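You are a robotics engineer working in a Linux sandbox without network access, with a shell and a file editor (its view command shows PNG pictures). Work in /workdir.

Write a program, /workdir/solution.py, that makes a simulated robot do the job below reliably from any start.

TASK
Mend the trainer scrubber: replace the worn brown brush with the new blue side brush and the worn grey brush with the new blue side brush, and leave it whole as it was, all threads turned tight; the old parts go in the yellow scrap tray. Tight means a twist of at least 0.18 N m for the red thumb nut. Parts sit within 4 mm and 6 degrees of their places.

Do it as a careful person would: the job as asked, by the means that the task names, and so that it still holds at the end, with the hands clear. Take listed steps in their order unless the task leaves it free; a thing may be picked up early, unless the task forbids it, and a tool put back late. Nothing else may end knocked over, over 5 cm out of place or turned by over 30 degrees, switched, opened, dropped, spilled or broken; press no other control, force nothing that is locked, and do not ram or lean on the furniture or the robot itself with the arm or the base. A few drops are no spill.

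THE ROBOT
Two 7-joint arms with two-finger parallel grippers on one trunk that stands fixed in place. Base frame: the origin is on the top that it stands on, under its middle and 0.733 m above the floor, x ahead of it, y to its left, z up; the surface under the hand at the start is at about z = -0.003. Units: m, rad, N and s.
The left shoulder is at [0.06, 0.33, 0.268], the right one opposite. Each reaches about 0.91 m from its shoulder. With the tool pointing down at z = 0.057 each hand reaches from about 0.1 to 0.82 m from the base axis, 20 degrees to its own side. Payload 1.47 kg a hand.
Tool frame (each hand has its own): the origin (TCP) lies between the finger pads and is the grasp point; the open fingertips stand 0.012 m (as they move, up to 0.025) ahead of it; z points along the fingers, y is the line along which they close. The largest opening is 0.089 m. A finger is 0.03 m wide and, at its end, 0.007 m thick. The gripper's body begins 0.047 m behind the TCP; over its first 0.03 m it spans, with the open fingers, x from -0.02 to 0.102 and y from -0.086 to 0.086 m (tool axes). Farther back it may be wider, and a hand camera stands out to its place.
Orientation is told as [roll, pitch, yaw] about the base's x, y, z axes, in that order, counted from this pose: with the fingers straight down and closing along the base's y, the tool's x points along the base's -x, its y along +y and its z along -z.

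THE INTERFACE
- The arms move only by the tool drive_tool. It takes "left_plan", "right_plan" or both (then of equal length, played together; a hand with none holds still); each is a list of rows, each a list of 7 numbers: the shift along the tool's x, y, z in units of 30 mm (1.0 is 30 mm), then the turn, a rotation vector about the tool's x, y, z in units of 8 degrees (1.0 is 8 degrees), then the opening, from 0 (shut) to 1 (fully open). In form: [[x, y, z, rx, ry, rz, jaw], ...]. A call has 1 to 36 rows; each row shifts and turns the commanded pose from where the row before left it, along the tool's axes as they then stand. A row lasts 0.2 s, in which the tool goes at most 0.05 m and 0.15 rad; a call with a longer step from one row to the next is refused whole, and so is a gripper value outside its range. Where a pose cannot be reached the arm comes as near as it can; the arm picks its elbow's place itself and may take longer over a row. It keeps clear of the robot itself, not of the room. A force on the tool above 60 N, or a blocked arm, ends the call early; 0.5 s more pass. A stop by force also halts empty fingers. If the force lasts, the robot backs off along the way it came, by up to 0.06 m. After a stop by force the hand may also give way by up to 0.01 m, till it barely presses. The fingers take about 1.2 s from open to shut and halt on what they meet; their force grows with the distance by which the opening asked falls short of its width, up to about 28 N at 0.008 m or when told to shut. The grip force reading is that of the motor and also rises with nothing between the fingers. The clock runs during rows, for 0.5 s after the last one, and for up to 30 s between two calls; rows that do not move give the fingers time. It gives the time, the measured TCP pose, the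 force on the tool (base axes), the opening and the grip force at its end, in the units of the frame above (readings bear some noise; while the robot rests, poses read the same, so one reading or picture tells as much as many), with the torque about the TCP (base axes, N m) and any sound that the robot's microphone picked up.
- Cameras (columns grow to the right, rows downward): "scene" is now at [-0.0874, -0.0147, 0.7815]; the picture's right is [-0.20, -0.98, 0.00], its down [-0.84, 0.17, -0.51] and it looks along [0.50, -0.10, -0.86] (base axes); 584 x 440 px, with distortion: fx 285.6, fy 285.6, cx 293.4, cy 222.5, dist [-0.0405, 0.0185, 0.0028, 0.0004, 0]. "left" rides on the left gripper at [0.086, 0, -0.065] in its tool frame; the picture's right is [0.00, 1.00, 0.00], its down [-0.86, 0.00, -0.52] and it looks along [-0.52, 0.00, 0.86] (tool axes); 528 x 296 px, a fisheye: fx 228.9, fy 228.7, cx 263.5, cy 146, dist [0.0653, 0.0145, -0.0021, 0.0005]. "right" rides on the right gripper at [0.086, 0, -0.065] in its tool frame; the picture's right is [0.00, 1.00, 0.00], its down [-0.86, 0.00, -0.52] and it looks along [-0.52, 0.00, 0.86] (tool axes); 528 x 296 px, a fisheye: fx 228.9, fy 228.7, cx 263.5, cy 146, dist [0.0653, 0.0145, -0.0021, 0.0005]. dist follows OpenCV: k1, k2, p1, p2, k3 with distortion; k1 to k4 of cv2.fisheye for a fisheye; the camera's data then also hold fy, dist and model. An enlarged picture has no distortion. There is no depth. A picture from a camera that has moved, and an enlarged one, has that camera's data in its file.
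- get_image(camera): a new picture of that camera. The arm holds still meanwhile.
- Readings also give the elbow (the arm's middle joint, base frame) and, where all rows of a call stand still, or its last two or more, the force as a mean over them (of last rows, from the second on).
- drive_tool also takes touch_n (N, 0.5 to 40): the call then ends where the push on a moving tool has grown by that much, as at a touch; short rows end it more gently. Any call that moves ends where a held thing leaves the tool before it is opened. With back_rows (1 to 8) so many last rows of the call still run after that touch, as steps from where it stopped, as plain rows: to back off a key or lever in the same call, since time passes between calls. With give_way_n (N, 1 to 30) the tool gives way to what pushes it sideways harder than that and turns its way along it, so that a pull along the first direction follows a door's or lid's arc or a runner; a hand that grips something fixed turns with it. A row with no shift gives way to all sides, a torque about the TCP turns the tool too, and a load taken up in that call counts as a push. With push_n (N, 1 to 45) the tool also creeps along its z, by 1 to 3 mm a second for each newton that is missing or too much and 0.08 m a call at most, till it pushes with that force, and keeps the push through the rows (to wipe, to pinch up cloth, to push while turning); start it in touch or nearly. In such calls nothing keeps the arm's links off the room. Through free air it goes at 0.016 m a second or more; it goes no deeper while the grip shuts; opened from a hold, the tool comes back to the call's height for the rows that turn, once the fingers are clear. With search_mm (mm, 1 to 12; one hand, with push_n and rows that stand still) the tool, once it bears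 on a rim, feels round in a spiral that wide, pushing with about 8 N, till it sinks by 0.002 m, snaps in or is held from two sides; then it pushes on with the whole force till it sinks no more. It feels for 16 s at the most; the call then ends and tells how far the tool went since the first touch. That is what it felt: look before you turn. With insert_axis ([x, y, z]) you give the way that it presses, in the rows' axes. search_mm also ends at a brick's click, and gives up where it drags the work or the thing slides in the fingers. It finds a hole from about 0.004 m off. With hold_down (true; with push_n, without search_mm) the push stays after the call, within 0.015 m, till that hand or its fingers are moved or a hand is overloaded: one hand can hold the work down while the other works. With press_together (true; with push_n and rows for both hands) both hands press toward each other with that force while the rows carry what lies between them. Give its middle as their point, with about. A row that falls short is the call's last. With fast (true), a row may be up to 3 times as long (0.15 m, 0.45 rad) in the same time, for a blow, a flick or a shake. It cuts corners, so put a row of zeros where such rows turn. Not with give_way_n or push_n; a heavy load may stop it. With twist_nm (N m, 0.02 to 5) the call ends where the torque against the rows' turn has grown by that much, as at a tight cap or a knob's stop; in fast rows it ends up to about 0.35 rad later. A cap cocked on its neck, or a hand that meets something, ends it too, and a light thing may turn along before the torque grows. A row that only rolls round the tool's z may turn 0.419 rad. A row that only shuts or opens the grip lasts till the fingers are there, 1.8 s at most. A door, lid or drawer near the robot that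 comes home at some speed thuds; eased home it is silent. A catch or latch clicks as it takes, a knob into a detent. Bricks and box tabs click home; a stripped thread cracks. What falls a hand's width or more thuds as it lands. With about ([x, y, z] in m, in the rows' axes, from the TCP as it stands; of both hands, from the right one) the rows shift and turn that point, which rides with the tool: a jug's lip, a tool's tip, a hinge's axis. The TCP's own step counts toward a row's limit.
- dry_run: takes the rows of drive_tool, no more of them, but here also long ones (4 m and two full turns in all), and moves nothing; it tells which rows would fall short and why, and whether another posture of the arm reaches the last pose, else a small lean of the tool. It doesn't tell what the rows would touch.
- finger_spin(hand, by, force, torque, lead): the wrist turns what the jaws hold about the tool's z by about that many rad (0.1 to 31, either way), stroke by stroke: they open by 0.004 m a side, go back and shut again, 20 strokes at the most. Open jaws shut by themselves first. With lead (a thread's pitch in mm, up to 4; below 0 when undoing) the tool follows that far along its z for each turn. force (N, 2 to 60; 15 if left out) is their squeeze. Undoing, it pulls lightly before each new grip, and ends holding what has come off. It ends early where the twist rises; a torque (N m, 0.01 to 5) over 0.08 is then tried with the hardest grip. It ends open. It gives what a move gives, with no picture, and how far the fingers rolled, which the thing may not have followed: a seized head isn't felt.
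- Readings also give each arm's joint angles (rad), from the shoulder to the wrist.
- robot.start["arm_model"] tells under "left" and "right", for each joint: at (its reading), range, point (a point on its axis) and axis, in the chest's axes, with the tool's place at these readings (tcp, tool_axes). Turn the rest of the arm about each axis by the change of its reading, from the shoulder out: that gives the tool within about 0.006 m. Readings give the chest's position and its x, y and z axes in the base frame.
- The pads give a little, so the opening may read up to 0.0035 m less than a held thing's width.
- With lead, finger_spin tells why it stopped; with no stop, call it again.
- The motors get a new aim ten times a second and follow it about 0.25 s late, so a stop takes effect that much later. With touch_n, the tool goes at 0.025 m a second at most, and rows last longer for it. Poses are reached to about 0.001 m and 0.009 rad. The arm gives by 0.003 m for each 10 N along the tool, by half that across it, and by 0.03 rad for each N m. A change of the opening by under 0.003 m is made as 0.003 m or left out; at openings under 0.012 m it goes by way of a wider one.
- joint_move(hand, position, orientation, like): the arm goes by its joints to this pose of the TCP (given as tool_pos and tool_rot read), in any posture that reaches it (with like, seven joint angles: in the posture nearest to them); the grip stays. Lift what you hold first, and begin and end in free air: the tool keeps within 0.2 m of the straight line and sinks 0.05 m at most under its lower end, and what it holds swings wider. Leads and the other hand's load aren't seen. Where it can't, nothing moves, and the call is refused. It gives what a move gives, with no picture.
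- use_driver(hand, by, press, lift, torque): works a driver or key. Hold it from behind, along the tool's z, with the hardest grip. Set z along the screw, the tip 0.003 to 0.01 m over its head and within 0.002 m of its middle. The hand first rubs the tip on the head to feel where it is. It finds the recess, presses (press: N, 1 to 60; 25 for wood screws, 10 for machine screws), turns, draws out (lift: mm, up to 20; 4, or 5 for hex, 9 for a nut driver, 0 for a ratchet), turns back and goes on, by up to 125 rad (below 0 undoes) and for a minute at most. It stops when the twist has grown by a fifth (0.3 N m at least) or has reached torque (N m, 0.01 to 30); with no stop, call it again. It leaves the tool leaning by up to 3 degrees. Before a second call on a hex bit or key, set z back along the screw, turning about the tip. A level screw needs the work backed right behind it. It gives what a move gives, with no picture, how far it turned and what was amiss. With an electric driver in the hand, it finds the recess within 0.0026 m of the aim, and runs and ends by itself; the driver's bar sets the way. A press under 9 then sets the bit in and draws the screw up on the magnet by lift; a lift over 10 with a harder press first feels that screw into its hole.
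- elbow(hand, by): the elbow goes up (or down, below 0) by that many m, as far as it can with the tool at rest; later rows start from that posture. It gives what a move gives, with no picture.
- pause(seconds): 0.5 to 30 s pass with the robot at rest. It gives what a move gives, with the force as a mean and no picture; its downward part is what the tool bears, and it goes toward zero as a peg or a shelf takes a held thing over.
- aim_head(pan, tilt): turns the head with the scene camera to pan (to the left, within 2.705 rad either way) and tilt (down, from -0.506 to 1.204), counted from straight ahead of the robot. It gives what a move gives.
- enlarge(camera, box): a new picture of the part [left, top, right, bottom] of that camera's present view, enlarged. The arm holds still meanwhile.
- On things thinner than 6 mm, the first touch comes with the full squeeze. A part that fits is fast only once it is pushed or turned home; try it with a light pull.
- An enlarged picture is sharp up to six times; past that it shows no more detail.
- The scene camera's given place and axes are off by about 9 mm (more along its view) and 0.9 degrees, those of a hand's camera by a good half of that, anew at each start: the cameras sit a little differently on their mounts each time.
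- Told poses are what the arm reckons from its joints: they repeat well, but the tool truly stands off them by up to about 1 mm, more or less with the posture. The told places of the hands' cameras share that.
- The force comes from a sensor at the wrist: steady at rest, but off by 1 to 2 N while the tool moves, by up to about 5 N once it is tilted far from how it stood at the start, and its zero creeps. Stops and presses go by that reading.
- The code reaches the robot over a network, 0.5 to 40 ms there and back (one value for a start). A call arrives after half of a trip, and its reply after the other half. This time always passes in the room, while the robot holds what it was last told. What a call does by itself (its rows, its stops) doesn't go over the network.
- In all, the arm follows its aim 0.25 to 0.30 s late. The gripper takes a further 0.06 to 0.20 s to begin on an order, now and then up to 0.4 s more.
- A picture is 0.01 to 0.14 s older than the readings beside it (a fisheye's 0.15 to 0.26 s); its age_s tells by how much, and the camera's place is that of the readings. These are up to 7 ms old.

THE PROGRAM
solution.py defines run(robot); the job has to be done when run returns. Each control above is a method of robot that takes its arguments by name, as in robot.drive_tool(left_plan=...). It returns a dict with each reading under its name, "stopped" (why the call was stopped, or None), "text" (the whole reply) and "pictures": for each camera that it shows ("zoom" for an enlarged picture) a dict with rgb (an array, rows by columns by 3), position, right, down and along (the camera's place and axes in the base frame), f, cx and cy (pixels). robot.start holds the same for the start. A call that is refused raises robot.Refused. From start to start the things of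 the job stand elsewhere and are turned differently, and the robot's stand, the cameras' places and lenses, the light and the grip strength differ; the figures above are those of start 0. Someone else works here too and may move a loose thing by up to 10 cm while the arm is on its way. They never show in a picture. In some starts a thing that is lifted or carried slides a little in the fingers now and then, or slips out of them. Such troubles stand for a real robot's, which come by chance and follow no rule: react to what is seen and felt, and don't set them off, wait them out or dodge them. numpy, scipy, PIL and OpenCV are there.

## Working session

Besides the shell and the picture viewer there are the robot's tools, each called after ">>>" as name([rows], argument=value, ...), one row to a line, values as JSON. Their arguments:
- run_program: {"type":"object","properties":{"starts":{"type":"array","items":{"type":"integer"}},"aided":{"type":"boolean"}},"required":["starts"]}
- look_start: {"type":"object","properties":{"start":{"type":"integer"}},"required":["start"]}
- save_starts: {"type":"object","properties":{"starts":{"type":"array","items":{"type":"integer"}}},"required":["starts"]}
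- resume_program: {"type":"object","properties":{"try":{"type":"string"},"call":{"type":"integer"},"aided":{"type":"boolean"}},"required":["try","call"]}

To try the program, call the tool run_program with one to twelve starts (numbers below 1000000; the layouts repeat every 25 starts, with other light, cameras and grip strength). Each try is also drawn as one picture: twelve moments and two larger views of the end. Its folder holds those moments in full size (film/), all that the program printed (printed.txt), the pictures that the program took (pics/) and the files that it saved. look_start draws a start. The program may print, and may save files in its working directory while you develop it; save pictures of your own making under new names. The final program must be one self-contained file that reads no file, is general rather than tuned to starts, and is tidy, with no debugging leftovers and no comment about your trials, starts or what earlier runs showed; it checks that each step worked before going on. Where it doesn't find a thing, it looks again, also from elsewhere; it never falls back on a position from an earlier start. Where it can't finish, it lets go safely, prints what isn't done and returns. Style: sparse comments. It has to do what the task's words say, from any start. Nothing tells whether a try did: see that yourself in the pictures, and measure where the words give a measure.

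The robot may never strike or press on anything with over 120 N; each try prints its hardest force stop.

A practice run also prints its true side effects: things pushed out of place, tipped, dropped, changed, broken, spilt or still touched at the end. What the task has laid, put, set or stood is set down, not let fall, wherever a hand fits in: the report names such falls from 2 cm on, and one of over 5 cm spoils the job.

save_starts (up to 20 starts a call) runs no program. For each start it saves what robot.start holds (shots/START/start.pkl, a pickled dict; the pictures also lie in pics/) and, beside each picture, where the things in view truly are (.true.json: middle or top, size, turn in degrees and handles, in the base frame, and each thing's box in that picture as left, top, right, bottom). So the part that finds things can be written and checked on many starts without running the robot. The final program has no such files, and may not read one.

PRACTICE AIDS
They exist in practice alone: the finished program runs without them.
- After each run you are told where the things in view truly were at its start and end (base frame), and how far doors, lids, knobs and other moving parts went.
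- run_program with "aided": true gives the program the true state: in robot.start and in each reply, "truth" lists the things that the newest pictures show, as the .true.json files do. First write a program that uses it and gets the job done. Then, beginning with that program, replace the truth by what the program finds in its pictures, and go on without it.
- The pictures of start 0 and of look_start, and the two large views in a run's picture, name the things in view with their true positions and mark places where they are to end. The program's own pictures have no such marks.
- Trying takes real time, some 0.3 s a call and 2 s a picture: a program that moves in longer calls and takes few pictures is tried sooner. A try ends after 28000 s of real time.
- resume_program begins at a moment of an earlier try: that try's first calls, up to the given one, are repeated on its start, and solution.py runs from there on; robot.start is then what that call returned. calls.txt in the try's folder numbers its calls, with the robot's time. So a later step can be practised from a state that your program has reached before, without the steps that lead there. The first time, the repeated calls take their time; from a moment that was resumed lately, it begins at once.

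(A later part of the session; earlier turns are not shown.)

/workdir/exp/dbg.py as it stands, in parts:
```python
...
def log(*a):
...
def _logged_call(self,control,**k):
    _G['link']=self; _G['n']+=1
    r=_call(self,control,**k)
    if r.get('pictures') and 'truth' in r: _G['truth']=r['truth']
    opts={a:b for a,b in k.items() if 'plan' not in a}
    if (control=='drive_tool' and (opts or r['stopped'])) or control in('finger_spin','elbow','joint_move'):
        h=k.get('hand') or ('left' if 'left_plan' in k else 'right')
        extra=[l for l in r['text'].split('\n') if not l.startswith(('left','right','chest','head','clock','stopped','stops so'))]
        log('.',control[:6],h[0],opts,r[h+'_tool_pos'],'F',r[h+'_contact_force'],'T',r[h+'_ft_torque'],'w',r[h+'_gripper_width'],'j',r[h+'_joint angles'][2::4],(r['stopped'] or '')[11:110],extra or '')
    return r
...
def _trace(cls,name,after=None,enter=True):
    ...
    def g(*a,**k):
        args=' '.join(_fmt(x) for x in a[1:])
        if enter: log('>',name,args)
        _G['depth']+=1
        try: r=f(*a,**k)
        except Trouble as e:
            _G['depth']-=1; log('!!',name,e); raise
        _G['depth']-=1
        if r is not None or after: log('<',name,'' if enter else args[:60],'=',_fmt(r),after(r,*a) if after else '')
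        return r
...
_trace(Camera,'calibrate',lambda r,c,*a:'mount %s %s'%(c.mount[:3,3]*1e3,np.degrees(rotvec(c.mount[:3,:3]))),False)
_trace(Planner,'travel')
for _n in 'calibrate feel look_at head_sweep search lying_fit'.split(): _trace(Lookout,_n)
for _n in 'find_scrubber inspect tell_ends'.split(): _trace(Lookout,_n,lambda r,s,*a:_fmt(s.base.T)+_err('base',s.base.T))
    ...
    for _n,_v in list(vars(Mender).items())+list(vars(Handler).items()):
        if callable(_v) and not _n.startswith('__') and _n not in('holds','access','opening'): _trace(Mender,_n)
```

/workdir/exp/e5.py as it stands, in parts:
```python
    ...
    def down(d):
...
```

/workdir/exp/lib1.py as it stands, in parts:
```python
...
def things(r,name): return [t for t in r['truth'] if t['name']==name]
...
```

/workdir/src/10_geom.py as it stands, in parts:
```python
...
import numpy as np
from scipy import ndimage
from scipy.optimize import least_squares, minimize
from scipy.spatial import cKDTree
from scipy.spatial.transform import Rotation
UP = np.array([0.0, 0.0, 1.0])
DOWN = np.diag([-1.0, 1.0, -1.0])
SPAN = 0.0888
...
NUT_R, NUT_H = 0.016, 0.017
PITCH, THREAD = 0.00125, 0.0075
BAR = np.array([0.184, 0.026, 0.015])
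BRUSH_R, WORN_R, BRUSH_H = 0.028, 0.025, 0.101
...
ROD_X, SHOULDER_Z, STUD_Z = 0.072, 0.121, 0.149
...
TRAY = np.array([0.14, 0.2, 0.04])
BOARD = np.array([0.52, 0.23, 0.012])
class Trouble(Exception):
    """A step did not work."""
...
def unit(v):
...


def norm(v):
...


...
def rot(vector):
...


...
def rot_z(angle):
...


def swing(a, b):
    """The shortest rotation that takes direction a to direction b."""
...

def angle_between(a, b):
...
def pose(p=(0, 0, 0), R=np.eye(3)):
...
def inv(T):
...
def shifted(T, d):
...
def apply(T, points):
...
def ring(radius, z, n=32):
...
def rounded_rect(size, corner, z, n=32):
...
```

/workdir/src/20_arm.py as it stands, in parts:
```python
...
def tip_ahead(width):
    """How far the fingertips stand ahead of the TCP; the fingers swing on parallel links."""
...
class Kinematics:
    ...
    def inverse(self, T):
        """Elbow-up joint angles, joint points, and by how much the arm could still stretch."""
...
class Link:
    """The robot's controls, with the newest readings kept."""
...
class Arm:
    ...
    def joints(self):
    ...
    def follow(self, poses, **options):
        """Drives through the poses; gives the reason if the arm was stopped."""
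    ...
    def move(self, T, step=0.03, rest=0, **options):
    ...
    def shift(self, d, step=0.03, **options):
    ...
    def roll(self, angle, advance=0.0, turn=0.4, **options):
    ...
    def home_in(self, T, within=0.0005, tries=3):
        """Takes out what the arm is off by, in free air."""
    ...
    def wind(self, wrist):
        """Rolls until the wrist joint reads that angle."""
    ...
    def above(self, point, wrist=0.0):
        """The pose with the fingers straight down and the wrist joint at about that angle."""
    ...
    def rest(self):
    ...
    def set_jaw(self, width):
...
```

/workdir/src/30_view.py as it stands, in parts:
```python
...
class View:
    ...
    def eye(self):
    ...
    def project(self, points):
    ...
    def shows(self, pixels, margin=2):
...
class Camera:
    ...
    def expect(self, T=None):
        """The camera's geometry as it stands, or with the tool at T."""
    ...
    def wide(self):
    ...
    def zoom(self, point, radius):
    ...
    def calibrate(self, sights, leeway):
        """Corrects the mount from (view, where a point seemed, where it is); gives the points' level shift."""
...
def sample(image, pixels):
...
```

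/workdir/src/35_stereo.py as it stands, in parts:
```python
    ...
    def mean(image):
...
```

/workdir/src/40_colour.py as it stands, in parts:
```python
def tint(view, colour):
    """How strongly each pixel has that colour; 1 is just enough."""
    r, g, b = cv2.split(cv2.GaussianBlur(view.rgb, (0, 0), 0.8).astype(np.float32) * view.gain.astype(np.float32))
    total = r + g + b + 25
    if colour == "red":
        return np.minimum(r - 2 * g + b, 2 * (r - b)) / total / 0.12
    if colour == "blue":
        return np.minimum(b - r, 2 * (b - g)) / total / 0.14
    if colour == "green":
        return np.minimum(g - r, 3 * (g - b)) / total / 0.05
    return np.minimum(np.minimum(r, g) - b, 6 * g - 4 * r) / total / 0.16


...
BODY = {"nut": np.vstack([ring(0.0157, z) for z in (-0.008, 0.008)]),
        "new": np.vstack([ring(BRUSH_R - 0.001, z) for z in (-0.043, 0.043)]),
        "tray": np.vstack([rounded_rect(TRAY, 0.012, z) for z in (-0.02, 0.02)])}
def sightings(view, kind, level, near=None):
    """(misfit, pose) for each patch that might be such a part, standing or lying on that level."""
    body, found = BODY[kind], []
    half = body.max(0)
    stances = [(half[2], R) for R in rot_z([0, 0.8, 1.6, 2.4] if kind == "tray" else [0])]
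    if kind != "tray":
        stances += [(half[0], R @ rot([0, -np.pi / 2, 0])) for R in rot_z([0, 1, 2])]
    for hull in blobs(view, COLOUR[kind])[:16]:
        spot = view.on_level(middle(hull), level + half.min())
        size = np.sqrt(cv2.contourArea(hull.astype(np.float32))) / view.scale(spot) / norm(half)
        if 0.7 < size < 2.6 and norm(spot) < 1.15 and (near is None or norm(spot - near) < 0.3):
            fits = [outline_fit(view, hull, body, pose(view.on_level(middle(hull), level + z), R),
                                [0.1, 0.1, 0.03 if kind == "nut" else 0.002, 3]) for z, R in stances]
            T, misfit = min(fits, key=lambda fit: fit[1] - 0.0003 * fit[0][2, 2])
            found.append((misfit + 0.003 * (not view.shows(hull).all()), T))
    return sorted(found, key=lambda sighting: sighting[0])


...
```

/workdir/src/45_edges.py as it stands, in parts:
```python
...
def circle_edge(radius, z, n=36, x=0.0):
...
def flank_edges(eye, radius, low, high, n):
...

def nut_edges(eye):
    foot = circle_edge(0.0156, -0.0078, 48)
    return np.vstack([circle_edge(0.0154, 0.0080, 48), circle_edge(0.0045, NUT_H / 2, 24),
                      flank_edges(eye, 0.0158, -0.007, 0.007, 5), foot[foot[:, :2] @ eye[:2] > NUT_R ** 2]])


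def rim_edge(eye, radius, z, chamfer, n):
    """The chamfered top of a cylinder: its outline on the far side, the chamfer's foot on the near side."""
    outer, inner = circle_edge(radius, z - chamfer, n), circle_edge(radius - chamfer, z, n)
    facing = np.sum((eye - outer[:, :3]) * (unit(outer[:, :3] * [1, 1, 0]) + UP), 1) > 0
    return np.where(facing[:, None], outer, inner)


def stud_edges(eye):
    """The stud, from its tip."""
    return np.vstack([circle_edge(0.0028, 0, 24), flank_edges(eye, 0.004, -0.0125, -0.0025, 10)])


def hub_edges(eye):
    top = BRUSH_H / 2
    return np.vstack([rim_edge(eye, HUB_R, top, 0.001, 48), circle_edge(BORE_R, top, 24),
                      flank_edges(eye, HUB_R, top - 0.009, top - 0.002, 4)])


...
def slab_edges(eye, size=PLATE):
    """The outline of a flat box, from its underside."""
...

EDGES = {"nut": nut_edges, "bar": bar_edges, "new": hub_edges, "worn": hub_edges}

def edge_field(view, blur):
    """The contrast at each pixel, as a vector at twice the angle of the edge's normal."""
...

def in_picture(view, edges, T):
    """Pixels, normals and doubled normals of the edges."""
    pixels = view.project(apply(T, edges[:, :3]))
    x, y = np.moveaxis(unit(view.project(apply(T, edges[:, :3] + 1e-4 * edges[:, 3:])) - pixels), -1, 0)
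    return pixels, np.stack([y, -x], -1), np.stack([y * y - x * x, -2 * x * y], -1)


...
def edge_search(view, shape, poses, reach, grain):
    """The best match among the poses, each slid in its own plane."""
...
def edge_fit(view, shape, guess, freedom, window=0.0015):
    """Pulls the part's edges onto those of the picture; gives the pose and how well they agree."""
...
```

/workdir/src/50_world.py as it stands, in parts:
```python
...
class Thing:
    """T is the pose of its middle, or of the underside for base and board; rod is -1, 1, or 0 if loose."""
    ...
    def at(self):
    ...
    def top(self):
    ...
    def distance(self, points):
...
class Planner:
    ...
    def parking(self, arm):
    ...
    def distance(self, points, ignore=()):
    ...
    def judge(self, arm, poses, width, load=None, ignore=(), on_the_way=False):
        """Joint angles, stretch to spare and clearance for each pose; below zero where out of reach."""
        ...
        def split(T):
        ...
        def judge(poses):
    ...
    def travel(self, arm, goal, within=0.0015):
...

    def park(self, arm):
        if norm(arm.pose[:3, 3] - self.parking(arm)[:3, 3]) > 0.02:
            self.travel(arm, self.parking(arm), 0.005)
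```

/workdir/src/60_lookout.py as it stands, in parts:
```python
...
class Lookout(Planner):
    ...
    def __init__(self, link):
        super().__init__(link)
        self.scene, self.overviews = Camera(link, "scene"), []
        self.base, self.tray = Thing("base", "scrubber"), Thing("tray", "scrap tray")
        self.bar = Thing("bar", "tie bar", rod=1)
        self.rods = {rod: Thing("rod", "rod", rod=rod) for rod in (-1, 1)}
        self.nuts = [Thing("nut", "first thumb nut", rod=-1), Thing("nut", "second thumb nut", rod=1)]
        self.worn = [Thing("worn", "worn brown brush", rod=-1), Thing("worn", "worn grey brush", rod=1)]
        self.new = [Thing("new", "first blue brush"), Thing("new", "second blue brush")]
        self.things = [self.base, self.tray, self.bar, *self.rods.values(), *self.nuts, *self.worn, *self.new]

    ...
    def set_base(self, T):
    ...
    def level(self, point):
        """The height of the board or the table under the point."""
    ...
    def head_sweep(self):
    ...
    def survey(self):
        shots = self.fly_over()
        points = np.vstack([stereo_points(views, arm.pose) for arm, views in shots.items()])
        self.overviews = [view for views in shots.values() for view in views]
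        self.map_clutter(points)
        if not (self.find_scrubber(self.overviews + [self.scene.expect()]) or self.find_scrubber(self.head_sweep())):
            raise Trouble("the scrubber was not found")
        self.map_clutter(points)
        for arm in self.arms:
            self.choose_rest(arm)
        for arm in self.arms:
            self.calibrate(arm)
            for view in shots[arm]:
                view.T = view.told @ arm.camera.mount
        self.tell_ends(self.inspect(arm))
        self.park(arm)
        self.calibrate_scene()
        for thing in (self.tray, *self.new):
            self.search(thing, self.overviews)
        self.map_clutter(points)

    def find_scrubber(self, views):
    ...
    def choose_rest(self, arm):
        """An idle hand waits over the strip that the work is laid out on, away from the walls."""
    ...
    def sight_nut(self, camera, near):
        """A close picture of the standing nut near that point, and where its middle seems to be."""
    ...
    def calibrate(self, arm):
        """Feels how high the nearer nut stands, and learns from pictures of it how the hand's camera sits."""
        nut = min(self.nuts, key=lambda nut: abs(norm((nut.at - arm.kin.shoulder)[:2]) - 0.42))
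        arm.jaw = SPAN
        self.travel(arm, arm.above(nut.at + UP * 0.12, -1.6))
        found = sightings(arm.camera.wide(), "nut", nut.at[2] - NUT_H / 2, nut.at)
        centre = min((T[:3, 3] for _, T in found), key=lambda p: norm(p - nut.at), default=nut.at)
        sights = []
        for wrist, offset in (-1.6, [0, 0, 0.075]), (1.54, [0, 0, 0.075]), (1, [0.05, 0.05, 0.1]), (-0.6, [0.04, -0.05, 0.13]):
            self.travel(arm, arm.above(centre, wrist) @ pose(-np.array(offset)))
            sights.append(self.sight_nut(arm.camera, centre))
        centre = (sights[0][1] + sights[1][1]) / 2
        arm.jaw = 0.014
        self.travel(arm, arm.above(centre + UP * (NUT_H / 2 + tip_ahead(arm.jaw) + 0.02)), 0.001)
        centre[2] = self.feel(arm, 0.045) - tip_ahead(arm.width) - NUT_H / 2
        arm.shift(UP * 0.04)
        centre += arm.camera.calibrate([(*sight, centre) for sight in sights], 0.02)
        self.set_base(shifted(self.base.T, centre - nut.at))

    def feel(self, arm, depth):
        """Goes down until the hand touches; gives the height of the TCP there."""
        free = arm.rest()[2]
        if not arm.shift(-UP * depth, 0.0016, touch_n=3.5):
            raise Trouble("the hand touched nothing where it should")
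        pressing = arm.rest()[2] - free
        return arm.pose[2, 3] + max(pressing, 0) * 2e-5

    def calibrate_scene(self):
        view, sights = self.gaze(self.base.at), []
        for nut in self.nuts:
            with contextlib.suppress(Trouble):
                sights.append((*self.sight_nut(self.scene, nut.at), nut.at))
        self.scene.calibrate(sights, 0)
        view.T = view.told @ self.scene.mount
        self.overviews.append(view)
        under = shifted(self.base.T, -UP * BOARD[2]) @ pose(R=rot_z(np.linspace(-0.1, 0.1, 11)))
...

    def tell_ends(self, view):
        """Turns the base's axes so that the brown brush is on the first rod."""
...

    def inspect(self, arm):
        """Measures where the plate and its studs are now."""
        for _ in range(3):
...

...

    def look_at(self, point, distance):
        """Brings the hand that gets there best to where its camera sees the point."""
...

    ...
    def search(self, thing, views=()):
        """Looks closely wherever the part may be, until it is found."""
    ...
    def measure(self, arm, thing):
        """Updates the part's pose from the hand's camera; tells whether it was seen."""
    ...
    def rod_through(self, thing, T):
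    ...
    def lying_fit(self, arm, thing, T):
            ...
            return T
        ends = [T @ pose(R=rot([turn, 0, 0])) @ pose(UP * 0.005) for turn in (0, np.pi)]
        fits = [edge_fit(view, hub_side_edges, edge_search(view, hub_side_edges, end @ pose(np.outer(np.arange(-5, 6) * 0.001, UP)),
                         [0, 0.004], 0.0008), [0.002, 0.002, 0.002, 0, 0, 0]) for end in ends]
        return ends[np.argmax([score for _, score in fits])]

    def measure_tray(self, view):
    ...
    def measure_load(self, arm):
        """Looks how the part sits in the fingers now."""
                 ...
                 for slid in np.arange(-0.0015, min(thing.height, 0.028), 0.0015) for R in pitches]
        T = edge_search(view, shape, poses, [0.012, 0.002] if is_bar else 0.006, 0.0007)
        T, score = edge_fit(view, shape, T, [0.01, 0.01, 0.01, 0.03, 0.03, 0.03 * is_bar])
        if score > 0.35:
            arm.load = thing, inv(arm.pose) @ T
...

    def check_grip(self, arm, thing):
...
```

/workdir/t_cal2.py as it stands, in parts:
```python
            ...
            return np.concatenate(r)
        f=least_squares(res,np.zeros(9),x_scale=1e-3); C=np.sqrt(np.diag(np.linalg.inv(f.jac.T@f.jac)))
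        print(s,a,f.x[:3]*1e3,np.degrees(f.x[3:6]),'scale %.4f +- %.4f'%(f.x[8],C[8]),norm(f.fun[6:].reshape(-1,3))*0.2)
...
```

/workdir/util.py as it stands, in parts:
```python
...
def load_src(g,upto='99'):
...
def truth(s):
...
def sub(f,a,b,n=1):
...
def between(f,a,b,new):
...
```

View /workdir/pics/m.png

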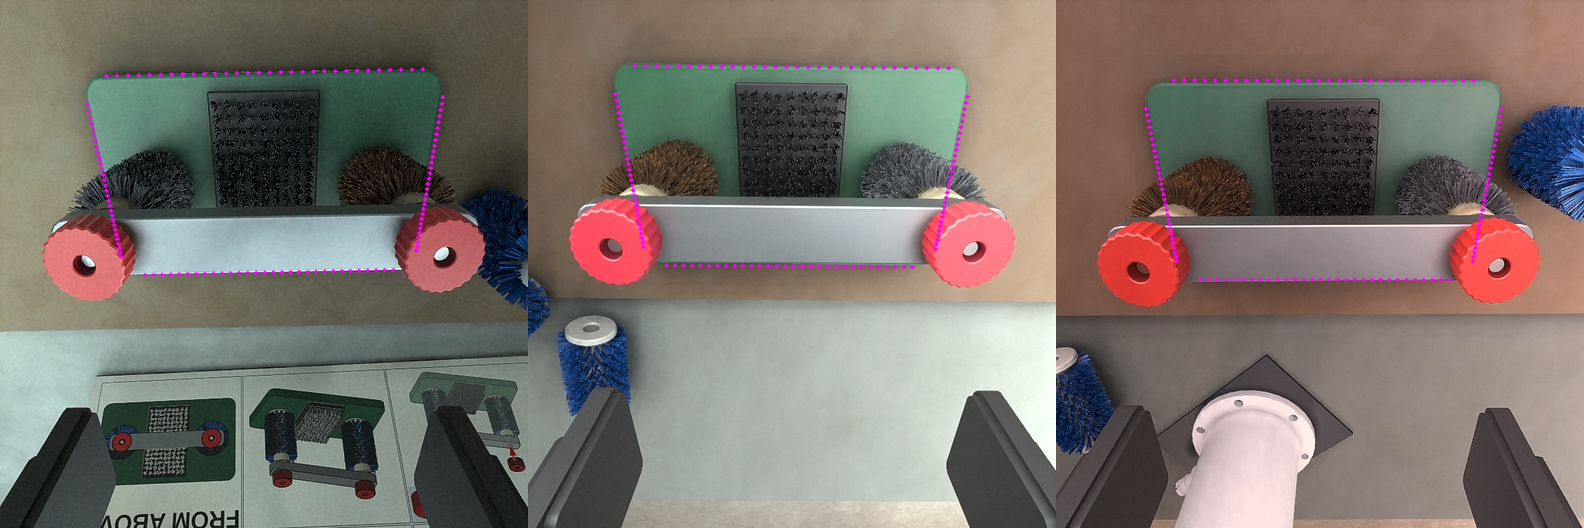

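```bash
cd /workdir && python - <<'E'
from util import *
between('45','def nut_edges','def rim_edge','''def nut_edges(eye):
    foot = circle_edge(0.0158, -0.0079, 48)
    return np.vstack([circle_edge(0.0156, 0.0081, 48), circle_edge(0.0045, NUT_H / 2, 24),
                      flank_edges(eye, NUT_R, -0.007, 0.007, 5), foot[foot[:, :2] @ eye[:2] > NUT_R ** 2]])


''')
between('45','def stud_edges','def hub_edges','''def stud_edges(eye):
    tip = STUD_Z / 2
    return np.vstack([circle_edge(0.0028, tip, 24), flank_edges(eye, 0.004, tip - 0.0125, tip - 0.0025, 10)])


''')
sub('45','"worn": hub_edges}','"worn": hub_edges, "rod": stud_edges}')
sub('40','np.minimum(np.minimum(r, g) - b, 6 * g - 4 * r) / total / 0.16','np.minimum(np.minimum(r, g) - b, 3 * g - 1.6 * r) / total / 0.115')
sub('40','for z in (-0.043, 0.043)','for z in (-0.04, 0.04)')
sub('40','''            T, misfit = min(fits, key=lambda fit: fit[1] - 0.0003 * fit[0][2, 2])
''','''            T, misfit = min(fits, key=lambda fit: fit[1] * (1 - 0.3 * fit[0][2, 2]))
''')
between('60','    def inspect','    def look_at','''    def scrubber_edges(self, eye):
        plate = slab_edges(eye)
        edges = [plate[plate[:, 1] * eye[1] > 0]]
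        for thing in self.things:
            covered = {"rod": any(nut.rod == thing.rod for nut in self.nuts), "new": self.bar.rod, "worn": self.bar.rod}
            if thing.rod and not covered.get(thing.kind):
                offset = apply(inv(self.base.T), self.seat(thing, thing.rod)[:3, 3])
                edges.append(EDGES[thing.kind](eye - offset) + np.r_[offset, 0, 0, 0])
        return np.vstack(edges)

    def inspect(self, arm):
        """Measures where the scrubber stands now."""
        for _ in range(3):
            options = np.array([self.base.T @ pose([x, 0, STUD_Z], rot_z(yaw) @ DOWN) @ pose([-0.02, 0, -0.085])
                                for x in (0, -0.04, 0.04) for yaw in (-1.57, 1.57, -1.1, 1.1, -2.0, 2.0)])
            arm.jaw = SPAN
            self.travel(arm, options[np.argmax(self.merit(arm, options, SPAN) - 0.02 * (np.arange(len(options)) // 2))])
            view = arm.camera.zoom(self.base.at + UP * 0.06, 0.14)
            turned = self.base.T @ pose(R=rot_z(np.linspace(-0.1, 0.1, 15)))
            T = edge_search(view, self.scrubber_edges, turned, 0.02, 0.001)
            T, score = edge_fit(view, self.scrubber_edges, T, [0.01, 0.01, 0, 0, 0, 0.05])
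            if score > 0.3:
                self.set_base(T)
                self.refine_base(arm)
                self.inspector = arm
                return view
            self.find_scrubber(self.head_sweep())
        raise Trouble("the scrubber was not made out")

    def refine_base(self, arm):
        """Goes by the studs, or by the nuts that hide them."""
        with contextlib.suppress(Trouble):
            ends = []
            for rod in self.rods:
                nut = next((nut for nut in self.nuts if nut.rod == rod), None)
                ends.append(self.sight_nut(arm.camera, nut.at)[1] if nut else self.sight_stud(arm, rod))
            d, centre = ends[1] - ends[0], np.mean(ends, 0)
            if abs(norm(d[:2]) - 2 * ROD_X) < 0.002:
                self.set_base(pose([*centre[:2], self.base.at[2]], rot_z(np.arctan2(d[1], d[0]))))

    def sight_stud(self, arm, rod):
        view = arm.camera.zoom(self.rods[rod].top, 0.03)
        T = edge_search(view, stud_edges, [self.rods[rod].T], 0.0025, 0.0003)
        T, score = edge_fit(view, stud_edges, T, [0.002, 0.002, 0, 0, 0, 0], 0.0006)
        if score < 0.35:
            raise Trouble("a stud was not where it was expected")
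        return T[:3, 3]

''')
sub('60','self.scene, self.overviews = Camera(link, "scene"), []','self.scene, self.overviews, self.inspector = Camera(link, "scene"), [], None')
sub('60','''        self.tell_ends(self.inspect(arm))
''','''        self.inspect(arm)
        self.set_base(shifted(self.base.T, UP * (self.feel(arm, self.bar.T @ pose(UP * BAR[2] / 2)) - self.bar.top[2])))
        self.tell_ends(self.inspect(arm))
''')
between('60','''        sights = []
        for wrist, offset''','    def calibrate_scene','''        sights = []
        for wrist, *offset in ((-1.6, 0, 0, 0.055), (1.54, 0, 0, 0.055), (1.2, 0.05, 0.08, 0.075),
                               (0, 0.02, 0, 0.16), (-0.8, 0.03, -0.08, 0.075)):
            options = arm.above(centre, wrist + np.array([0, 0.6, -0.6] if offset[0] else [0])) @ pose(-np.array(offset))
            self.travel(arm, options[np.argmax(np.minimum(self.merit(arm, options, SPAN), 0.7))])
            sights.append(self.sight_nut(arm.camera, centre))
        centre = (sights[0][1] + sights[1][1]) / 2
        centre[2] = self.feel(arm, pose(centre + UP * NUT_H / 2)) - NUT_H / 2
        centre += arm.camera.calibrate([(*sight, centre) for sight in sights], 0.02)
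        self.set_base(shifted(self.base.T, centre - nut.at))

    def feel(self, arm, top):
        """Touches the top with the fingertips; gives its height."""
        arm.jaw = 0.014
        options = top @ pose(UP * (tip_ahead(arm.jaw) + 0.018), rot_z([0, np.pi]) @ DOWN)
        self.travel(arm, options[np.argmin(np.abs(arm.kin.inverse(options)[0][:, 6]))], 0.001)
        if not arm.shift(-UP * 0.04, 0.0016, touch_n=3.5):
            raise Trouble("the hand touched nothing where it should")
        arm.rest()
        height = arm.pose[2, 3] - tip_ahead(arm.width)
        arm.shift(UP * 0.04)
        return height

''')
sub('60','''        T = edge_search(view, shape, poses, [0.012, 0.002] if is_bar else 0.006, 0.0007)
        T, score = edge_fit(view, shape, T, [0.01, 0.01, 0.01, 0.03, 0.03, 0.03 * is_bar])
''','''        T = edge_search(view, shape, poses, [0.01, 0.001], 0.0007)
        T, score = edge_fit(view, shape, T, [0.01, 0.001, 0.01, 0.004, 0.03, 0.005 * is_bar])
''')
sub('60','''        ends = [T @ pose(R=rot([turn, 0, 0])) @ pose(UP * 0.005) for turn in (0, np.pi)]
        fits = [edge_fit(view, hub_side_edges, edge_search(view, hub_side_edges, end @ pose(np.outer(np.arange(-5, 6) * 0.001, UP)),
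                         [0, 0.004], 0.0008), [0.002, 0.002, 0.002, 0, 0, 0]) for end in ends]
        return ends[np.argmax([score for _, score in fits])]
''','''        ends, scores = T @ pose(R=rot([[0, 0, 0], [np.pi, 0, 0]])) @ pose(UP * 0.002), []
        for end in ends:
            along = end @ pose(np.outer(np.linspace(-0.006, 0.006, 13), UP))
            hub = edge_search(view, hub_side_edges, along, [0, 0.004], 0.0008)
            scores.append(edge_fit(view, hub_side_edges, hub, [0.002, 0.002, 0.002, 0, 0, 0])[1])
        return ends[np.argmax(scores)]
''')
E
cat > src/70_handler.py <<'E'
# ---------------------------------------------------------------- carrying things

HOVER = {"nut": 0.055, "bar": 0.09, "new": 0.08, "worn": 0.08}


def opening(thing):
    return 2 * thing.radius + (0.028 if thing.height == BRUSH_H else 0.02)


def grips(thing, straight=False):
    """(cost, tool pose in the part's axes) for each way to hold the part."""
    def leaning(height, degrees, back=0.0):
        return pose(UP * height, rot([0, np.radians(degrees), 0]) @ DOWN) @ pose(-UP * back)

    small = thing.height < BRUSH_H
    if not thing.upright:
        if straight:
            return []
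        if small:
            return [(0, leaning(0, degrees, 0.02)) for degrees in (-45, 45)]
        return [(abs(degrees - 45) / 150 + 4 * height, leaning(height, side * degrees, 0.004))
                for degrees in (45, 55, 35, 70, 90, 110, 130) for side in (1, -1) for height in (0.01, 0.026)]
    if small:
        return [(0, leaning(tip_ahead(2 * thing.radius) + 0.002 - thing.height / 2, 0))]
    return [(0, leaning(0.037, 0))] + [(0.1 + degrees / 150, leaning(0.032, side * degrees))
                                       for degrees in (15, 30, 40, 50, 60) for side in (1, -1) if not straight]


class Handler(Lookout):
    """Picks parts up and sets them down."""

    def free_spots(self, thing, lying=False):
        """Poses on clear patches of the board or the table, and their costs."""
        grid = np.stack(np.meshgrid(np.arange(-0.3, 0.31, 0.02), np.arange(-0.32, 0.33, 0.02), 0), -1).reshape(-1, 3)
        spots = apply(self.base.T, grid)
        spots[:, 2] = self.level(spots) + (thing.radius if lying else thing.height / 2)
        if lying:
            turns = rot_z(np.linspace(-1.2, 1.2, 5)) @ rot([0, -np.pi / 2, 0])
        else:
            turns = self.base.T[:3, :3] @ rot_z([0, np.pi / 2] if thing is self.bar else [0])
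        poses = pose(spots[:, None], turns).reshape(-1, 4, 4)
        balls = apply(poses, thing.balls()[:, :3])
        room = self.distance(balls, [thing]).min(1) - thing.radius
        poses, balls, room = poses[room > 0.03], balls[room > 0.03], room[room > 0.03]
        patch = (balls[:, :, None] + np.vstack([ring(thing.radius + 0.01, 0, 12), ring(0.008, 0, 4)]))
        patch = patch.reshape(len(poses), -1, 3)
        patch[..., 2] = self.level(patch)
        ground = [apply(self.board.T, rounded_rect(BOARD, 0.01, 0)), [arm.kin.shoulder for arm in self.arms]]
        usable = (Delaunay(np.vstack(ground)[:, :2]).find_simplex(patch[..., :2]) >= 0).all(1)
        usable &= np.ptp(patch[..., 2], axis=1) == 0
        stretch = np.array([norm((poses[:, :3, 3] - arm.kin.shoulder)[:, :2]) for arm in self.arms])
        cost = (0.6 * norm(poses[:, :2, 3] - self.base.at[:2]) + 5 * np.maximum(0.07 - room, 0)
                + np.maximum(np.abs(stretch - 0.46) - 0.14, 0).sum(0) + 0.05 * (patch[:, 0, 2] == self.table)
                + 4 * np.clip(np.min([roughness(view, patch) for view in self.overviews], 0) - 0.05, 0, 0.2))
        chosen = []
        for i in np.flatnonzero(usable)[np.argsort(cost[usable])]:
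            if len(chosen) < 14 and all(np.abs(poses[i] - poses[k]).max() > 0.045 for k in chosen):
                chosen.append(i)
        return poses[chosen], cost[chosen]

    def tray_spots(self, brush):
        spots = np.array([(x, y, 0.004 + (BRUSH_H - TRAY[2]) / 2) for x in (0, -0.022, 0.022) for y in (-0.05, 0.05)])
        poses = self.tray.T @ pose(spots)
        free = self.distance(poses[:, :3, 3], [brush, self.tray]) > brush.radius + 0.015
        cost = 5 * np.abs(spots[:, 0]) - 0.3 * norm(poses[:, :2, 3] - self.base.at[:2])
        return poses[free], (cost - cost.min())[free]

    def in_tray(self, thing):
        where = apply(inv(self.tray.T), thing.at)
        return bool(np.all(np.abs(where[:2]) < TRAY[:2] / 2 - 0.015) and where[2] < 0.045)

    def clearing(self, thing, T):
        """How far the part must rise from there to be free."""
        foot = T[2, 3] - thing.height / 2
        if self.rod_through(thing, T):
            return self.base.at[2] + STUD_Z + 0.015 - foot
        return 0.06 if self.tray.distance(T[:3, 3]) < 0.075 else 0.025

    def reach_for(self, arm, thing, grip, places):
        """The best of the places for the part held that way: its worth and the tool's pose."""
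        targets, cost = places
        if not len(targets):
            return -np.inf, None
        spins = pose(R=rot_z(np.linspace(0, 2 * np.pi, 2 if thing is self.bar else 24, endpoint=False)))
        poses = targets[:, None] @ spins @ grip
        rise = np.broadcast_to([[self.clearing(thing, T)] for T in targets], poses.shape[:2])
        rod = self.rod_through(thing, targets[0])
        ignore = [t for t in self.things if t is thing or rod and (t.rod == rod or t is self.bar and t.rod)]
        merit = self.merit(arm, poses, opening(thing), ignore=ignore)
        for way in poses @ pose(-UP * HOVER[thing.kind]), shifted(poses, rise[..., None] * UP):
            ok = merit > 0
            if ok.any():
                merit[ok] = np.minimum(merit[ok], self.merit(arm, way[ok], opening(thing), ignore=ignore))
        outward = unit((poses[..., :3, 3] - arm.kin.shoulder) * [1, 1, 0])
        ease = 0.03 * np.sum(poses[..., :3, 0] * outward, -1) - 0.03 - 0.8 * np.abs(poses[..., 2, 1])
        worth = np.where(merit > 0, merit + ease - np.reshape(cost, (-1, 1)), -np.inf)
        return worth.max(), poses.reshape(-1, 4, 4)[worth.argmax()]

    def plan(self, thing, places, straight=False):
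        """The arm, grip and tool pose with which the part is best taken to one of the places."""
        best, best_worth = None, -np.inf
        for (cost, grip), arm in itertools.product(grips(thing, straight), self.arms):
            if 1 - cost < best_worth:
                continue
            taking, grasp = self.reach_for(arm, thing, grip, (thing.T[None], 0))
            if taking - cost > best_worth:
                placing = self.reach_for(arm, thing, grip, places)[0]
                worth = min(taking, placing) - cost - 0.05 * self.is_parked(arm)
                if worth > best_worth:
                    best, best_worth = (arm, grip, grasp), worth
        return best

    def fetch(self, thing, places, for_rod=False):
        """Picks the part up so that it can go to the places; if need be, it is first set down elsewhere."""
        for _ in range(8):
            direct = self.plan(thing, places(thing), for_rod)
            plan = (direct or self.plan(thing, self.free_spots(thing))
                    or not thing.upright and self.plan(thing, self.free_spots(thing, lying=True)))
            if not plan:
                raise Trouble(f"no hand gets at the {thing.name}")
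            arm = plan[0]
            if direct and (for_rod or thing.rod) and self.inspector is not arm:
                self.inspect(arm)
            elif self.pick_up(thing, *plan):
                if direct:
                    return arm
                self.set_aside(arm)
        raise Trouble(f"the {thing.name} could not be picked up")

    def pick_up(self, thing, arm, grip, grasp):
        """Gives False if the part has moved so that the grasp must be planned anew."""
        planned, hover = thing.T, pose(-UP * HOVER[thing.kind])
        arm.jaw = opening(thing)
        self.travel(arm, grasp @ hover)
        if not self.measure(arm, thing):
            self.search(thing)
            return False
        axis = 0 if thing is self.bar else 2
        was, now = planned[:3, axis], thing.T[:3, axis]
        if thing.height < BRUSH_H:
            now = now * np.sign(now @ was)
        if norm(thing.at - planned[:3, 3]) > 0.012 or angle_between(was, now) > 0.15:
            return False
        grasp = pose(thing.at, swing(was, now)) @ pose(-planned[:3, 3]) @ grasp
        arm.home_in(grasp @ pose(-UP * 0.6 * HOVER[thing.kind]))
        if arm.move(grasp, 0.005, touch_n=4):
            raise Trouble(f"the hand met something on its way down to the {thing.name}")
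        arm.set_jaw(0)
        self.check_grip(arm, thing)
        arm.load = thing, inv(grip)
        self.lift(arm)
        return True

    def lift(self, arm):
        thing = arm.load[0]
        if thing.rod:
            self.inspector = None
        goal = thing.at[2] + self.clearing(thing, thing.T)
        for _ in range(4):
            rise = goal - (arm.pose @ arm.load[1])[2, 3]
            if rise < 0.006:
                thing.rod = 0
                return
            arm.shift(UP * rise, 0.005, touch_n=10)
            self.measure_load(arm)
        raise Trouble(f"the {thing.name} is caught on something")

    def levelled(self, arm, target):
        """The tool's pose, near its present one, that has the held part in the target's place."""
        thing, held = arm.load
        R = (arm.pose @ held)[:3, :3]
        R = swing(R[:, 2], target[:3, 2]) @ R
        if thing is self.bar:
            R = swing(R[:, 0], target[:3, 0] * np.sign(R[:, 0] @ target[:3, 0])) @ R
        return pose(target[:3, 3], R) @ inv(held)

    def set_aside(self, arm):
        thing, held = arm.load
        for lying in False, True:
            worth, tool = self.reach_for(arm, thing, inv(held), self.free_spots(thing, lying))
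            if worth > -np.inf:
                self.travel(arm, shifted(tool, UP * 0.03))
                return self.set_down(arm, tool @ held)
        raise Trouble(f"there is no free place for the {thing.name}")

    def put_in_tray(self, arm):
        for _ in range(4):
            thing, held = arm.load
            worth, tool = self.reach_for(arm, thing, inv(held), self.tray_spots(thing))
            if worth == -np.inf:
                raise Trouble("the scrap tray is out of this hand's reach")
            planned = self.tray.T
            self.travel(arm, shifted(tool, UP * 0.06))
            if not self.measure_tray(arm.camera.wide()):
                self.tray.lost_at = self.tray.at
                raise Trouble("the scrap tray is not where it was")
            spot = (tool @ held)[:3, 3]
            if norm(apply(self.tray.T @ inv(planned), spot) - spot) < 0.012:
                return self.set_down(arm, tool @ held)
        raise Trouble("the scrap tray does not keep its place")

    def set_down(self, arm, target):
        thing = arm.load[0]
        self.measure_load(arm)
        tool = self.levelled(arm, target)
        arm.move(pose([*tool[:2, 3], arm.aim[2, 3]], tool[:3, :3]))
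        near = shifted(tool, UP * 0.008)
        if not (arm.move(near, 0.004, touch_n=3.5) or arm.move(shifted(tool, -UP * 0.016), 0.002, touch_n=3.5)):
            raise Trouble(f"there is nothing to bear the {thing.name} there")
        self.measure_load(arm)
        if (arm.pose @ arm.load[1])[2, 3] > target[2, 3] + 0.25 * thing.height + 0.003:
            self.things.append(Thing("obstacle", "obstacle", shifted(target, -UP * BRUSH_H / 2)))
            raise Trouble(f"something is in the way of the {thing.name}")
        self.let_go(arm, target)

    def let_go(self, arm, T):
        """Opens, draws back, and looks how the part has come to stand."""
        thing = arm.load[0]
        arm.set_jaw(arm.width + 0.005)
        arm.set_jaw(opening(thing) - 0.004)
        arm.load, thing.T, thing.rod = None, T, self.rod_through(thing, T)
        arm.move(arm.aim @ pose(-UP * HOVER[thing.kind]), 0.015)
        if not self.measure(arm, thing):
            self.search(thing)

    def slide_on(self, arm, rod, seat):
        """Lowers the held part over the stud until it rests at the seat."""
        thing, held = arm.load
        worth, tool = self.reach_for(arm, thing, inv(held), (seat[None], 0))
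        if worth == -np.inf:
            raise Trouble(f"this hand cannot bring the {thing.name} to its place")
        rise = UP * self.clearing(thing, seat)
        seen = max(self.rods, key=lambda r: self.rods[r].at @ tool[:3, 0]) if thing is self.bar else rod
        beside = [[0, 0.035, -0.01], [0, -0.035, -0.01]] if thing is self.bar else [[-0.055, 0, -0.01], [-0.03, 0.05, -0.01], [-0.03, -0.05, -0.01]]
        beside = shifted(tool, rise) @ pose(beside)
        self.travel(arm, beside[np.argmax(self.merit(arm, beside, arm.width))])
        self.inspector = None
        seat = shifted(seat, (self.sight_stud(arm, seen) - self.rods[seen].at) / 2)
        self.measure_load(arm)
        arm.home_in(shifted(self.levelled(arm, seat), rise - UP * 0.005), 0.0003)
        for _ in range(4):
            for gap, step in (0.008, 0.004), (-0.004, 0.002):
                drop = (arm.pose @ arm.load[1])[2, 3] - seat[2, 3] - gap
                if drop > 0 and arm.shift(-UP * drop, step, touch_n=4):
                    break
            else:
                raise Trouble(f"the {thing.name} found no seat")
            self.measure_load(arm)
            if (arm.pose @ arm.load[1])[2, 3] < seat[2, 3] + 0.002:
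                return seat
            arm.follow([arm.aim] * 3, push_n=6, search_mm=4)
        raise Trouble(f"the {thing.name} does not go over the stud")

    def recover(self):
        """Frees the hands after a step has gone wrong."""
        self.inspector = None
        for arm in self.arms:
            if self.is_parked(arm) and not arm.load:
                continue
            self.link("pause", seconds=1.5)
            arm.aim = arm.pose
            if arm.load and arm.width < 2 * arm.load[0].radius - 0.012:
                arm.load[0].lost_at, arm.load = (arm.pose @ arm.load[1])[:3, 3], None
            if not arm.load:
                arm.set_jaw(max(arm.jaw, arm.width + 0.01))
            for _ in range(8):
                higher = shifted(arm.aim, UP * 0.02)
                _, spare, room = self.judge(arm, np.array([arm.aim, higher]), arm.width, arm.load, on_the_way=True)
                if room[0] > 0.015 or spare[1] < 0.004 or arm.move(higher, 0.005, touch_n=10):
                    break
            if arm.load:
                arm.load[0].rod = 0
                self.set_aside(arm)


E
cat > src/80_job.py <<'E'
# ---------------------------------------------------------------- the job

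STROKE_END = 2.7
LEAD = PITCH / (2 * np.pi)


class Mender(Handler):
    def reach_round(self, nut, wrist):
        """Centres a hand on the nut, as seen from two sides, and lowers it; gives the arm and the nut's gap."""
        def ease(arm):
            poses = arm.above(nut.at + UP * 0.075, np.linspace(-2.2, 2.2, 5))
            return self.merit(arm, poses, 0.05).min() - abs(norm((nut.at - arm.kin.shoulder)[:2]) - 0.45) - 0.1 * self.is_parked(arm)

        arm = max(self.arms, key=ease)
        arm.jaw, half_turn = opening(nut), np.sign(wrist) * np.pi
        self.travel(arm, arm.above(nut.at + UP * 0.07, wrist - half_turn))
        arm.wind(wrist - half_turn)
        first = self.sight_nut(arm.camera, nut.at)[1]
        arm.roll(-half_turn)
        second = self.sight_nut(arm.camera, nut.at)[1]
        seat = self.seat(nut, nut.rod)[:3, 3]
        centre = (first + second) / 2
        if norm(first - second) > 0.004 or norm((centre - seat)[:2]) > 0.008:
            raise Trouble("the scrubber has moved")
        gap = np.clip(centre[2] - seat[2], 0, THREAD)
        R = swing(arm.pose[:3, 2], -UP) @ arm.pose[:3, :3]
        grasp = pose([*centre[:2], seat[2] + gap - NUT_H / 2 + 0.0025 + tip_ahead(2 * NUT_R)], R)
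        arm.home_in(shifted(grasp, UP * 0.02), 0.0003)
        if arm.shift(-UP * 0.02, 0.004, touch_n=4):
            raise Trouble(f"the hand met something on its way down to the {nut.name}")
        arm.home_in(grasp, 0.0004, 2)
        self.inspector = None
        return arm, gap

    def regrip(self, arm, nut, wrist):
        if abs(arm.joints[6] - wrist) > 0.3:
            arm.set_jaw(2 * NUT_R + 0.009)
            arm.wind(wrist)
        arm.set_jaw(0)
        self.check_grip(arm, nut)

    def unscrew(self, nut):
        if not nut.rod:
            return
        arm, gap = self.reach_round(nut, -STROKE_END)
        unloaded = arm.rest()[2]
        nut.to_turn = gap / LEAD
        for stroke in range(10):
            self.regrip(arm, nut, -STROKE_END)
            begun = arm.joints[6]
            if stroke == 0:
                arm.roll(-0.35, turn=0.06, twist_nm=1.5)
            angle = STROKE_END - arm.joints[6]
            if arm.roll(-angle, -angle * LEAD, twist_nm=0.4):
                raise Trouble(f"the {nut.name} binds")
            nut.to_turn = min(nut.to_turn + STROKE_END - begun, THREAD / LEAD)
            if nut.to_turn > THREAD / LEAD - 2:
                arm.shift(UP * 0.002)
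                if arm.rest()[2] > unloaded - 2:
                    arm.load = nut, inv(grips(nut)[0][1])
                    nut.T = self.seat(nut, nut.rod)
                    self.lift(arm)
                    return self.set_aside(arm)
                arm.shift(-UP * 0.002)
        raise Trouble(f"the {nut.name} does not come off")

    def take_off_bar(self):
        if self.bar.rod:
            self.set_aside(self.fetch(self.bar, self.free_spots))

    def scrap(self, brush):
        if not self.in_tray(brush):
            self.put_in_tray(self.fetch(brush, self.tray_spots))
        if not self.in_tray(brush):
            raise Trouble(f"the {brush.name} is not in the tray")

    def put_on(self, thing, rod):
        if not thing.rod:
            arm = self.fetch(thing, lambda _: (self.seat(thing, rod)[None], 0), for_rod=True)
            self.let_go(arm, self.slide_on(arm, rod, self.seat(thing, rod)))
        if not thing.rod or abs(thing.at[2] - self.seat(thing, rod)[2, 3]) > 0.003:
            raise Trouble(f"the {thing.name} does not sit in its place")

    def screw_on(self, nut, rod):
        if not nut.rod:
            arm = self.fetch(nut, lambda _: (self.seat(nut, rod)[None], 0), for_rod=True)
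            T = self.slide_on(arm, rod, shifted(self.seat(nut, rod), UP * THREAD))
            axis, angles = (arm.pose @ arm.load[1])[:3, 3], np.linspace(0, min(1.5, arm.joints[6] + 2.9), 12)[1:]
            arm.follow(pose(axis - np.outer(angles * LEAD + 0.0005, UP), rot_z(-angles)) @ pose(-axis) @ arm.aim)
            nut.to_turn = THREAD / LEAD - angles[-1]
            self.let_go(arm, T)
            if not nut.rod:
                raise Trouble(f"the {nut.name} did not stay on its stud")
        arm, gap = self.reach_round(nut, STROKE_END)
        lowest = arm.aim[2, 3] - gap
        nut.to_turn = min(nut.to_turn, gap / LEAD + 4)
        while nut.to_turn > 2.5:
            self.regrip(arm, nut, STROKE_END)
            angle = min(arm.joints[6] + STROKE_END, nut.to_turn - 2.4)
            nut.to_turn -= angle
            if arm.roll(angle, min(angle * LEAD, arm.aim[2, 3] - lowest), twist_nm=0.12):
                break
        for _ in range(2):
            self.link("finger_spin", hand=arm.name, by=8, lead=PITCH * 1000, force=20, torque=0.28)
            arm.aim, arm.jaw = arm.pose, arm.width
            self.regrip(arm, nut, 0)
            arm.roll(0.3, turn=0.01, twist_nm=0.2)
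            arm.rest()
            log(arm.torque, arm.joints[6])
            arm.set_jaw(0.045)
        arm.shift(UP * 0.055)
        self.measure(arm, nut)

    def persist(self, step, *arguments):
        """Does the step; after a mishap, frees the hands, finds things again and has another go."""
        for tries_left in range(5, -1, -1):
            try:
                if tries_left < 5:
                    self.recover()
                    self.inspect(min(self.arms, key=lambda arm: norm(arm.pose[:3, 3] - self.base.at)))
                    for thing in self.things:
                        if thing.lost_at is not None:
                            self.search(thing)
                return step(*arguments)
            except Trouble:
                if not tries_left:
                    raise

    def mend(self):
        steps = [(f"undo the {nut.name}", self.unscrew, nut) for nut in self.nuts]
        steps.append(("take off the tie bar", self.take_off_bar))
        for rod, worn, new in zip(self.rods, self.worn, self.new):
            steps += [(f"put the {worn.name} in the tray", self.scrap, worn), (f"fit the {new.name}", self.put_on, new, rod)]
        steps.append(("put the tie bar back", self.put_on, self.bar, 1))
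        steps += [(f"screw the {nut.name} on tight", self.screw_on, nut, rod) for rod, nut in zip(self.rods, self.nuts)]
        try:
            self.survey()
            while steps:
                self.persist(*steps[0][1:])
                steps.pop(0)
            print("The scrubber is mended.")
        except Trouble as trouble:
            print(f"Stopped, as {trouble}. Not done: {'; '.join(step[0] for step in steps)}.")
            with contextlib.suppress(Trouble):
                self.recover()
        for arm in self.arms:
            with contextlib.suppress(Trouble):
                self.park(arm)


def run(robot):
    Mender(Link(robot)).mend()
E
python - <<'E'
from util import *
sub('10','import cKDTree','import Delaunay, cKDTree')
sub('10','from scipy import ndimage\n','')
sub('10','least_squares, minimize','least_squares')
between('50','    def park(self, arm)',None,'''    def is_parked(self, arm):
        return norm(arm.pose[:3, 3] - self.parking(arm)[:3, 3]) < 0.02

    def park(self, arm):
        if not self.is_parked(arm):
            self.travel(arm, self.parking(arm), 0.005)


''')
sub('45','def in_picture','''def roughness(view, patches):
    """The strongest contrast within each patch of points; 1 where the picture does not show it all."""
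    pixels = view.project(patches)
    contrast = cv2.dilate(norm(edge_field(view, 1.0)), np.ones((3, 3)))
    return np.where(view.shows(pixels), sample(contrast, pixels), 1).max(-1)


def in_picture''')
sub('exp/dbg.py',"('holds','access','opening')","('clearing','reach_for','levelled','in_tray','regrip','tray_spots','free_spots','mend')")
sub('exp/dbg.py',"'' if enter else args[:60]","'' if enter else args.split(' ')[0]")
sub('exp/dbg.py',"_trace(Planner,'travel')","_trace(Planner,'travel')\n_trace(Lookout,'measure_tray',enter=False)")
E
cat > t_plan.py <<'E'
from util import *
load_src(globals())
K={'silver tie bar':'bar'}
class R:
    Refused=KeyError
def world(s):
    r=R(); r.start=pickle.load(open(f'shots/{s}/start.pkl','rb')); M=Mender(Link(r)); t=truth(s); i=0
    for x in t:
        T=pose(x.get('centre',x.get('top')),rot_z(np.radians(x['yaw'])))
        if 'base' in x['name']: M.set_base(shifted(T,-UP*STUD_Z/2)); M.board.T=M.base.T@pose([-.01,.01,-.012])
        if x['name']=='scrap tray': M.tray.T=shifted(T,UP*0.016)
        if 'blue' in x['name']: M.new[i].T=T@pose(R=rot_z(-np.pi/2)@rot([0,-np.pi/2,0])) if x['tilt']>45 else T; i+=1
        if 'leaflet' in x['name'] and x['tilt']<5: M.clutter=cKDTree(apply(T,[(a,b*0.09,b*0.13) for a in np.linspace(-.21,.21,30) for b in np.linspace(-1,1,20)]))
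    M.overviews=[M.scene.expect()]
    for a in M.arms: M.choose_rest(a)
    return M
def d(p):
    return '-' if not p else '%s%.0f'%(p[0].name[0],np.degrees(np.arctan2(-p[1][0,2],-p[1][2,2])))
if __name__=='__main__':
  for s in list(range(23))+[24]:
    t0=time.time(); M=world(s); o=[]
    for n in M.nuts+[M.bar]:
        p=M.plan(n,M.free_spots(n)); w,tool=M.reach_for(p[0],n,p[1],M.free_spots(n)); n.T=tool@inv(p[1]); n.rod=0; o.append(d(p)+'(%.2f,%.2f)'%tuple(apply(inv(M.base.T),n.at)[:2]))
    for r,w,n in zip((-1,1),M.worn,M.new):
        p=M.plan(w,M.tray_spots(w)); o.append('W'+d(p)); w.rod=0
        if p: ww,tool=M.reach_for(p[0],w,p[1],M.tray_spots(w)); w.T=tool@inv(p[1]); o.append('%.2f'%ww)
        else: w.T=None
        for flip in (0,1)[:1+(not n.upright)]:
            if flip: n.T=n.T@pose(R=rot([np.pi,0,0]))
            p=M.plan(n,(M.seat(n,r)[None],0),True); o.append('N'+d(p))
            if not p: p=M.plan(n,M.free_spots(n)); o[-1]+=d(p)
            if not p: p=M.plan(n,M.free_spots(n,True)); o[-1]+=d(p)
        n.T=M.seat(n,r); n.rod=r
    print(s,*o,'%.0fs'%(time.time()-t0))
E
python t_plan.py
```

```text
0 r-0(0.20,0.00) r-0(0.14,-0.16) r-0(0.30,-0.20) Wr-0 1.00 N-r30 Wl-0 0.99 N-r15 2s
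1 r-0(0.20,-0.02) l-0(0.20,0.08) l-0(0.12,-0.18) Wr-0 1.00 N-l-55 N-l70 Wl-0 1.00 Nr-0 3s
2 r-0(-0.20,0.06) r-0(-0.02,-0.16) l-0(-0.22,-0.22) Wr30 1.00 Nr-0 Wl30 0.85 Nl-0 2s
3 l-0(0.20,0.06) r-0(0.10,-0.16) r-0(0.28,-0.18) Wr-0 0.98 N-l15 Wl-0 0.96 N-l-15 3s
4 r-0(-0.20,0.02) l-0(-0.02,-0.16) l-0(-0.30,0.00) Wl40 0.65 Nl-0 Wl30 0.56 N-r-45 N-l-45 5sTraceback (most recent call last):
  File "/workdir/t_plan.py", line 23, in <module>
    p=M.plan(n,M.free_spots(n)); w,tool=M.reach_for(p[0],n,p[1],M.free_spots(n)); n.T=tool@inv(p[1]); n.rod=0; o.append(d(p)+'(%.2f,%.2f)'%tuple(apply(inv(M.base.T),n.at)[:2]))
                                                    ~^^^
TypeError: 'NoneType' object is not subscriptable
```

```bash
cd /workdir && python - <<'E'
from t_plan import *
M=world(5)
print([a.rest_heading for a in M.arms],[M.parking(a)[:3,3] for a in M.arms])
for n in M.nuts+[M.bar]:
  for a in M.arms:
    P=a.above(n.at+UP*0.07,np.linspace(-2,2,5)); q,s,r=M.judge(a,P,0.05); print(n.name,a.name,s[0],r,q[2])
E
```

```text
[np.float64(-0.6), np.float64(0.0)] [array([0.3651, 0.1211, 0.468 ]), array([ 0.4301, -0.33  ,  0.468 ])]
first thumb nut left 0.1829636517541116 [0.0492 0.0148 0.0492 0.0492 0.0492] [1.2294 0.0899 0.     1.9458 0.     1.1058 0.0001]
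first thumb nut right 0.37869578231653467 [0.0492 0.0492 0.0492 0.0492 0.0492] [ 0.8617 -0.7855  0.      2.6973  0.0001  1.2298  0.0003]
second thumb nut left 0.06462553848808883 [0.0194 0.0194 0.0194 0.0194 0.0194] [1.1123 0.5475 0.     1.303  0.     1.2911 0.0001]
second thumb nut right 0.35127809741743155 [0.0492 0.0492 0.0492 0.0492 0.0492] [ 0.3496 -0.6178  0.      2.6016  0.0001  1.1578  0.0002]
tie bar left 0.1312479882705122 [0.0452 0.033  0.0485 0.0483 0.0426] [1.1641 0.3121 0.     1.6993 0.     1.1303 0.0001]
tie bar right 0.38294802951263807 [0.0452 0.0493 0.0409 0.0431 0.0499] [ 0.5869 -0.7262  0.      2.712   0.0001  1.1559  0.0003]
```

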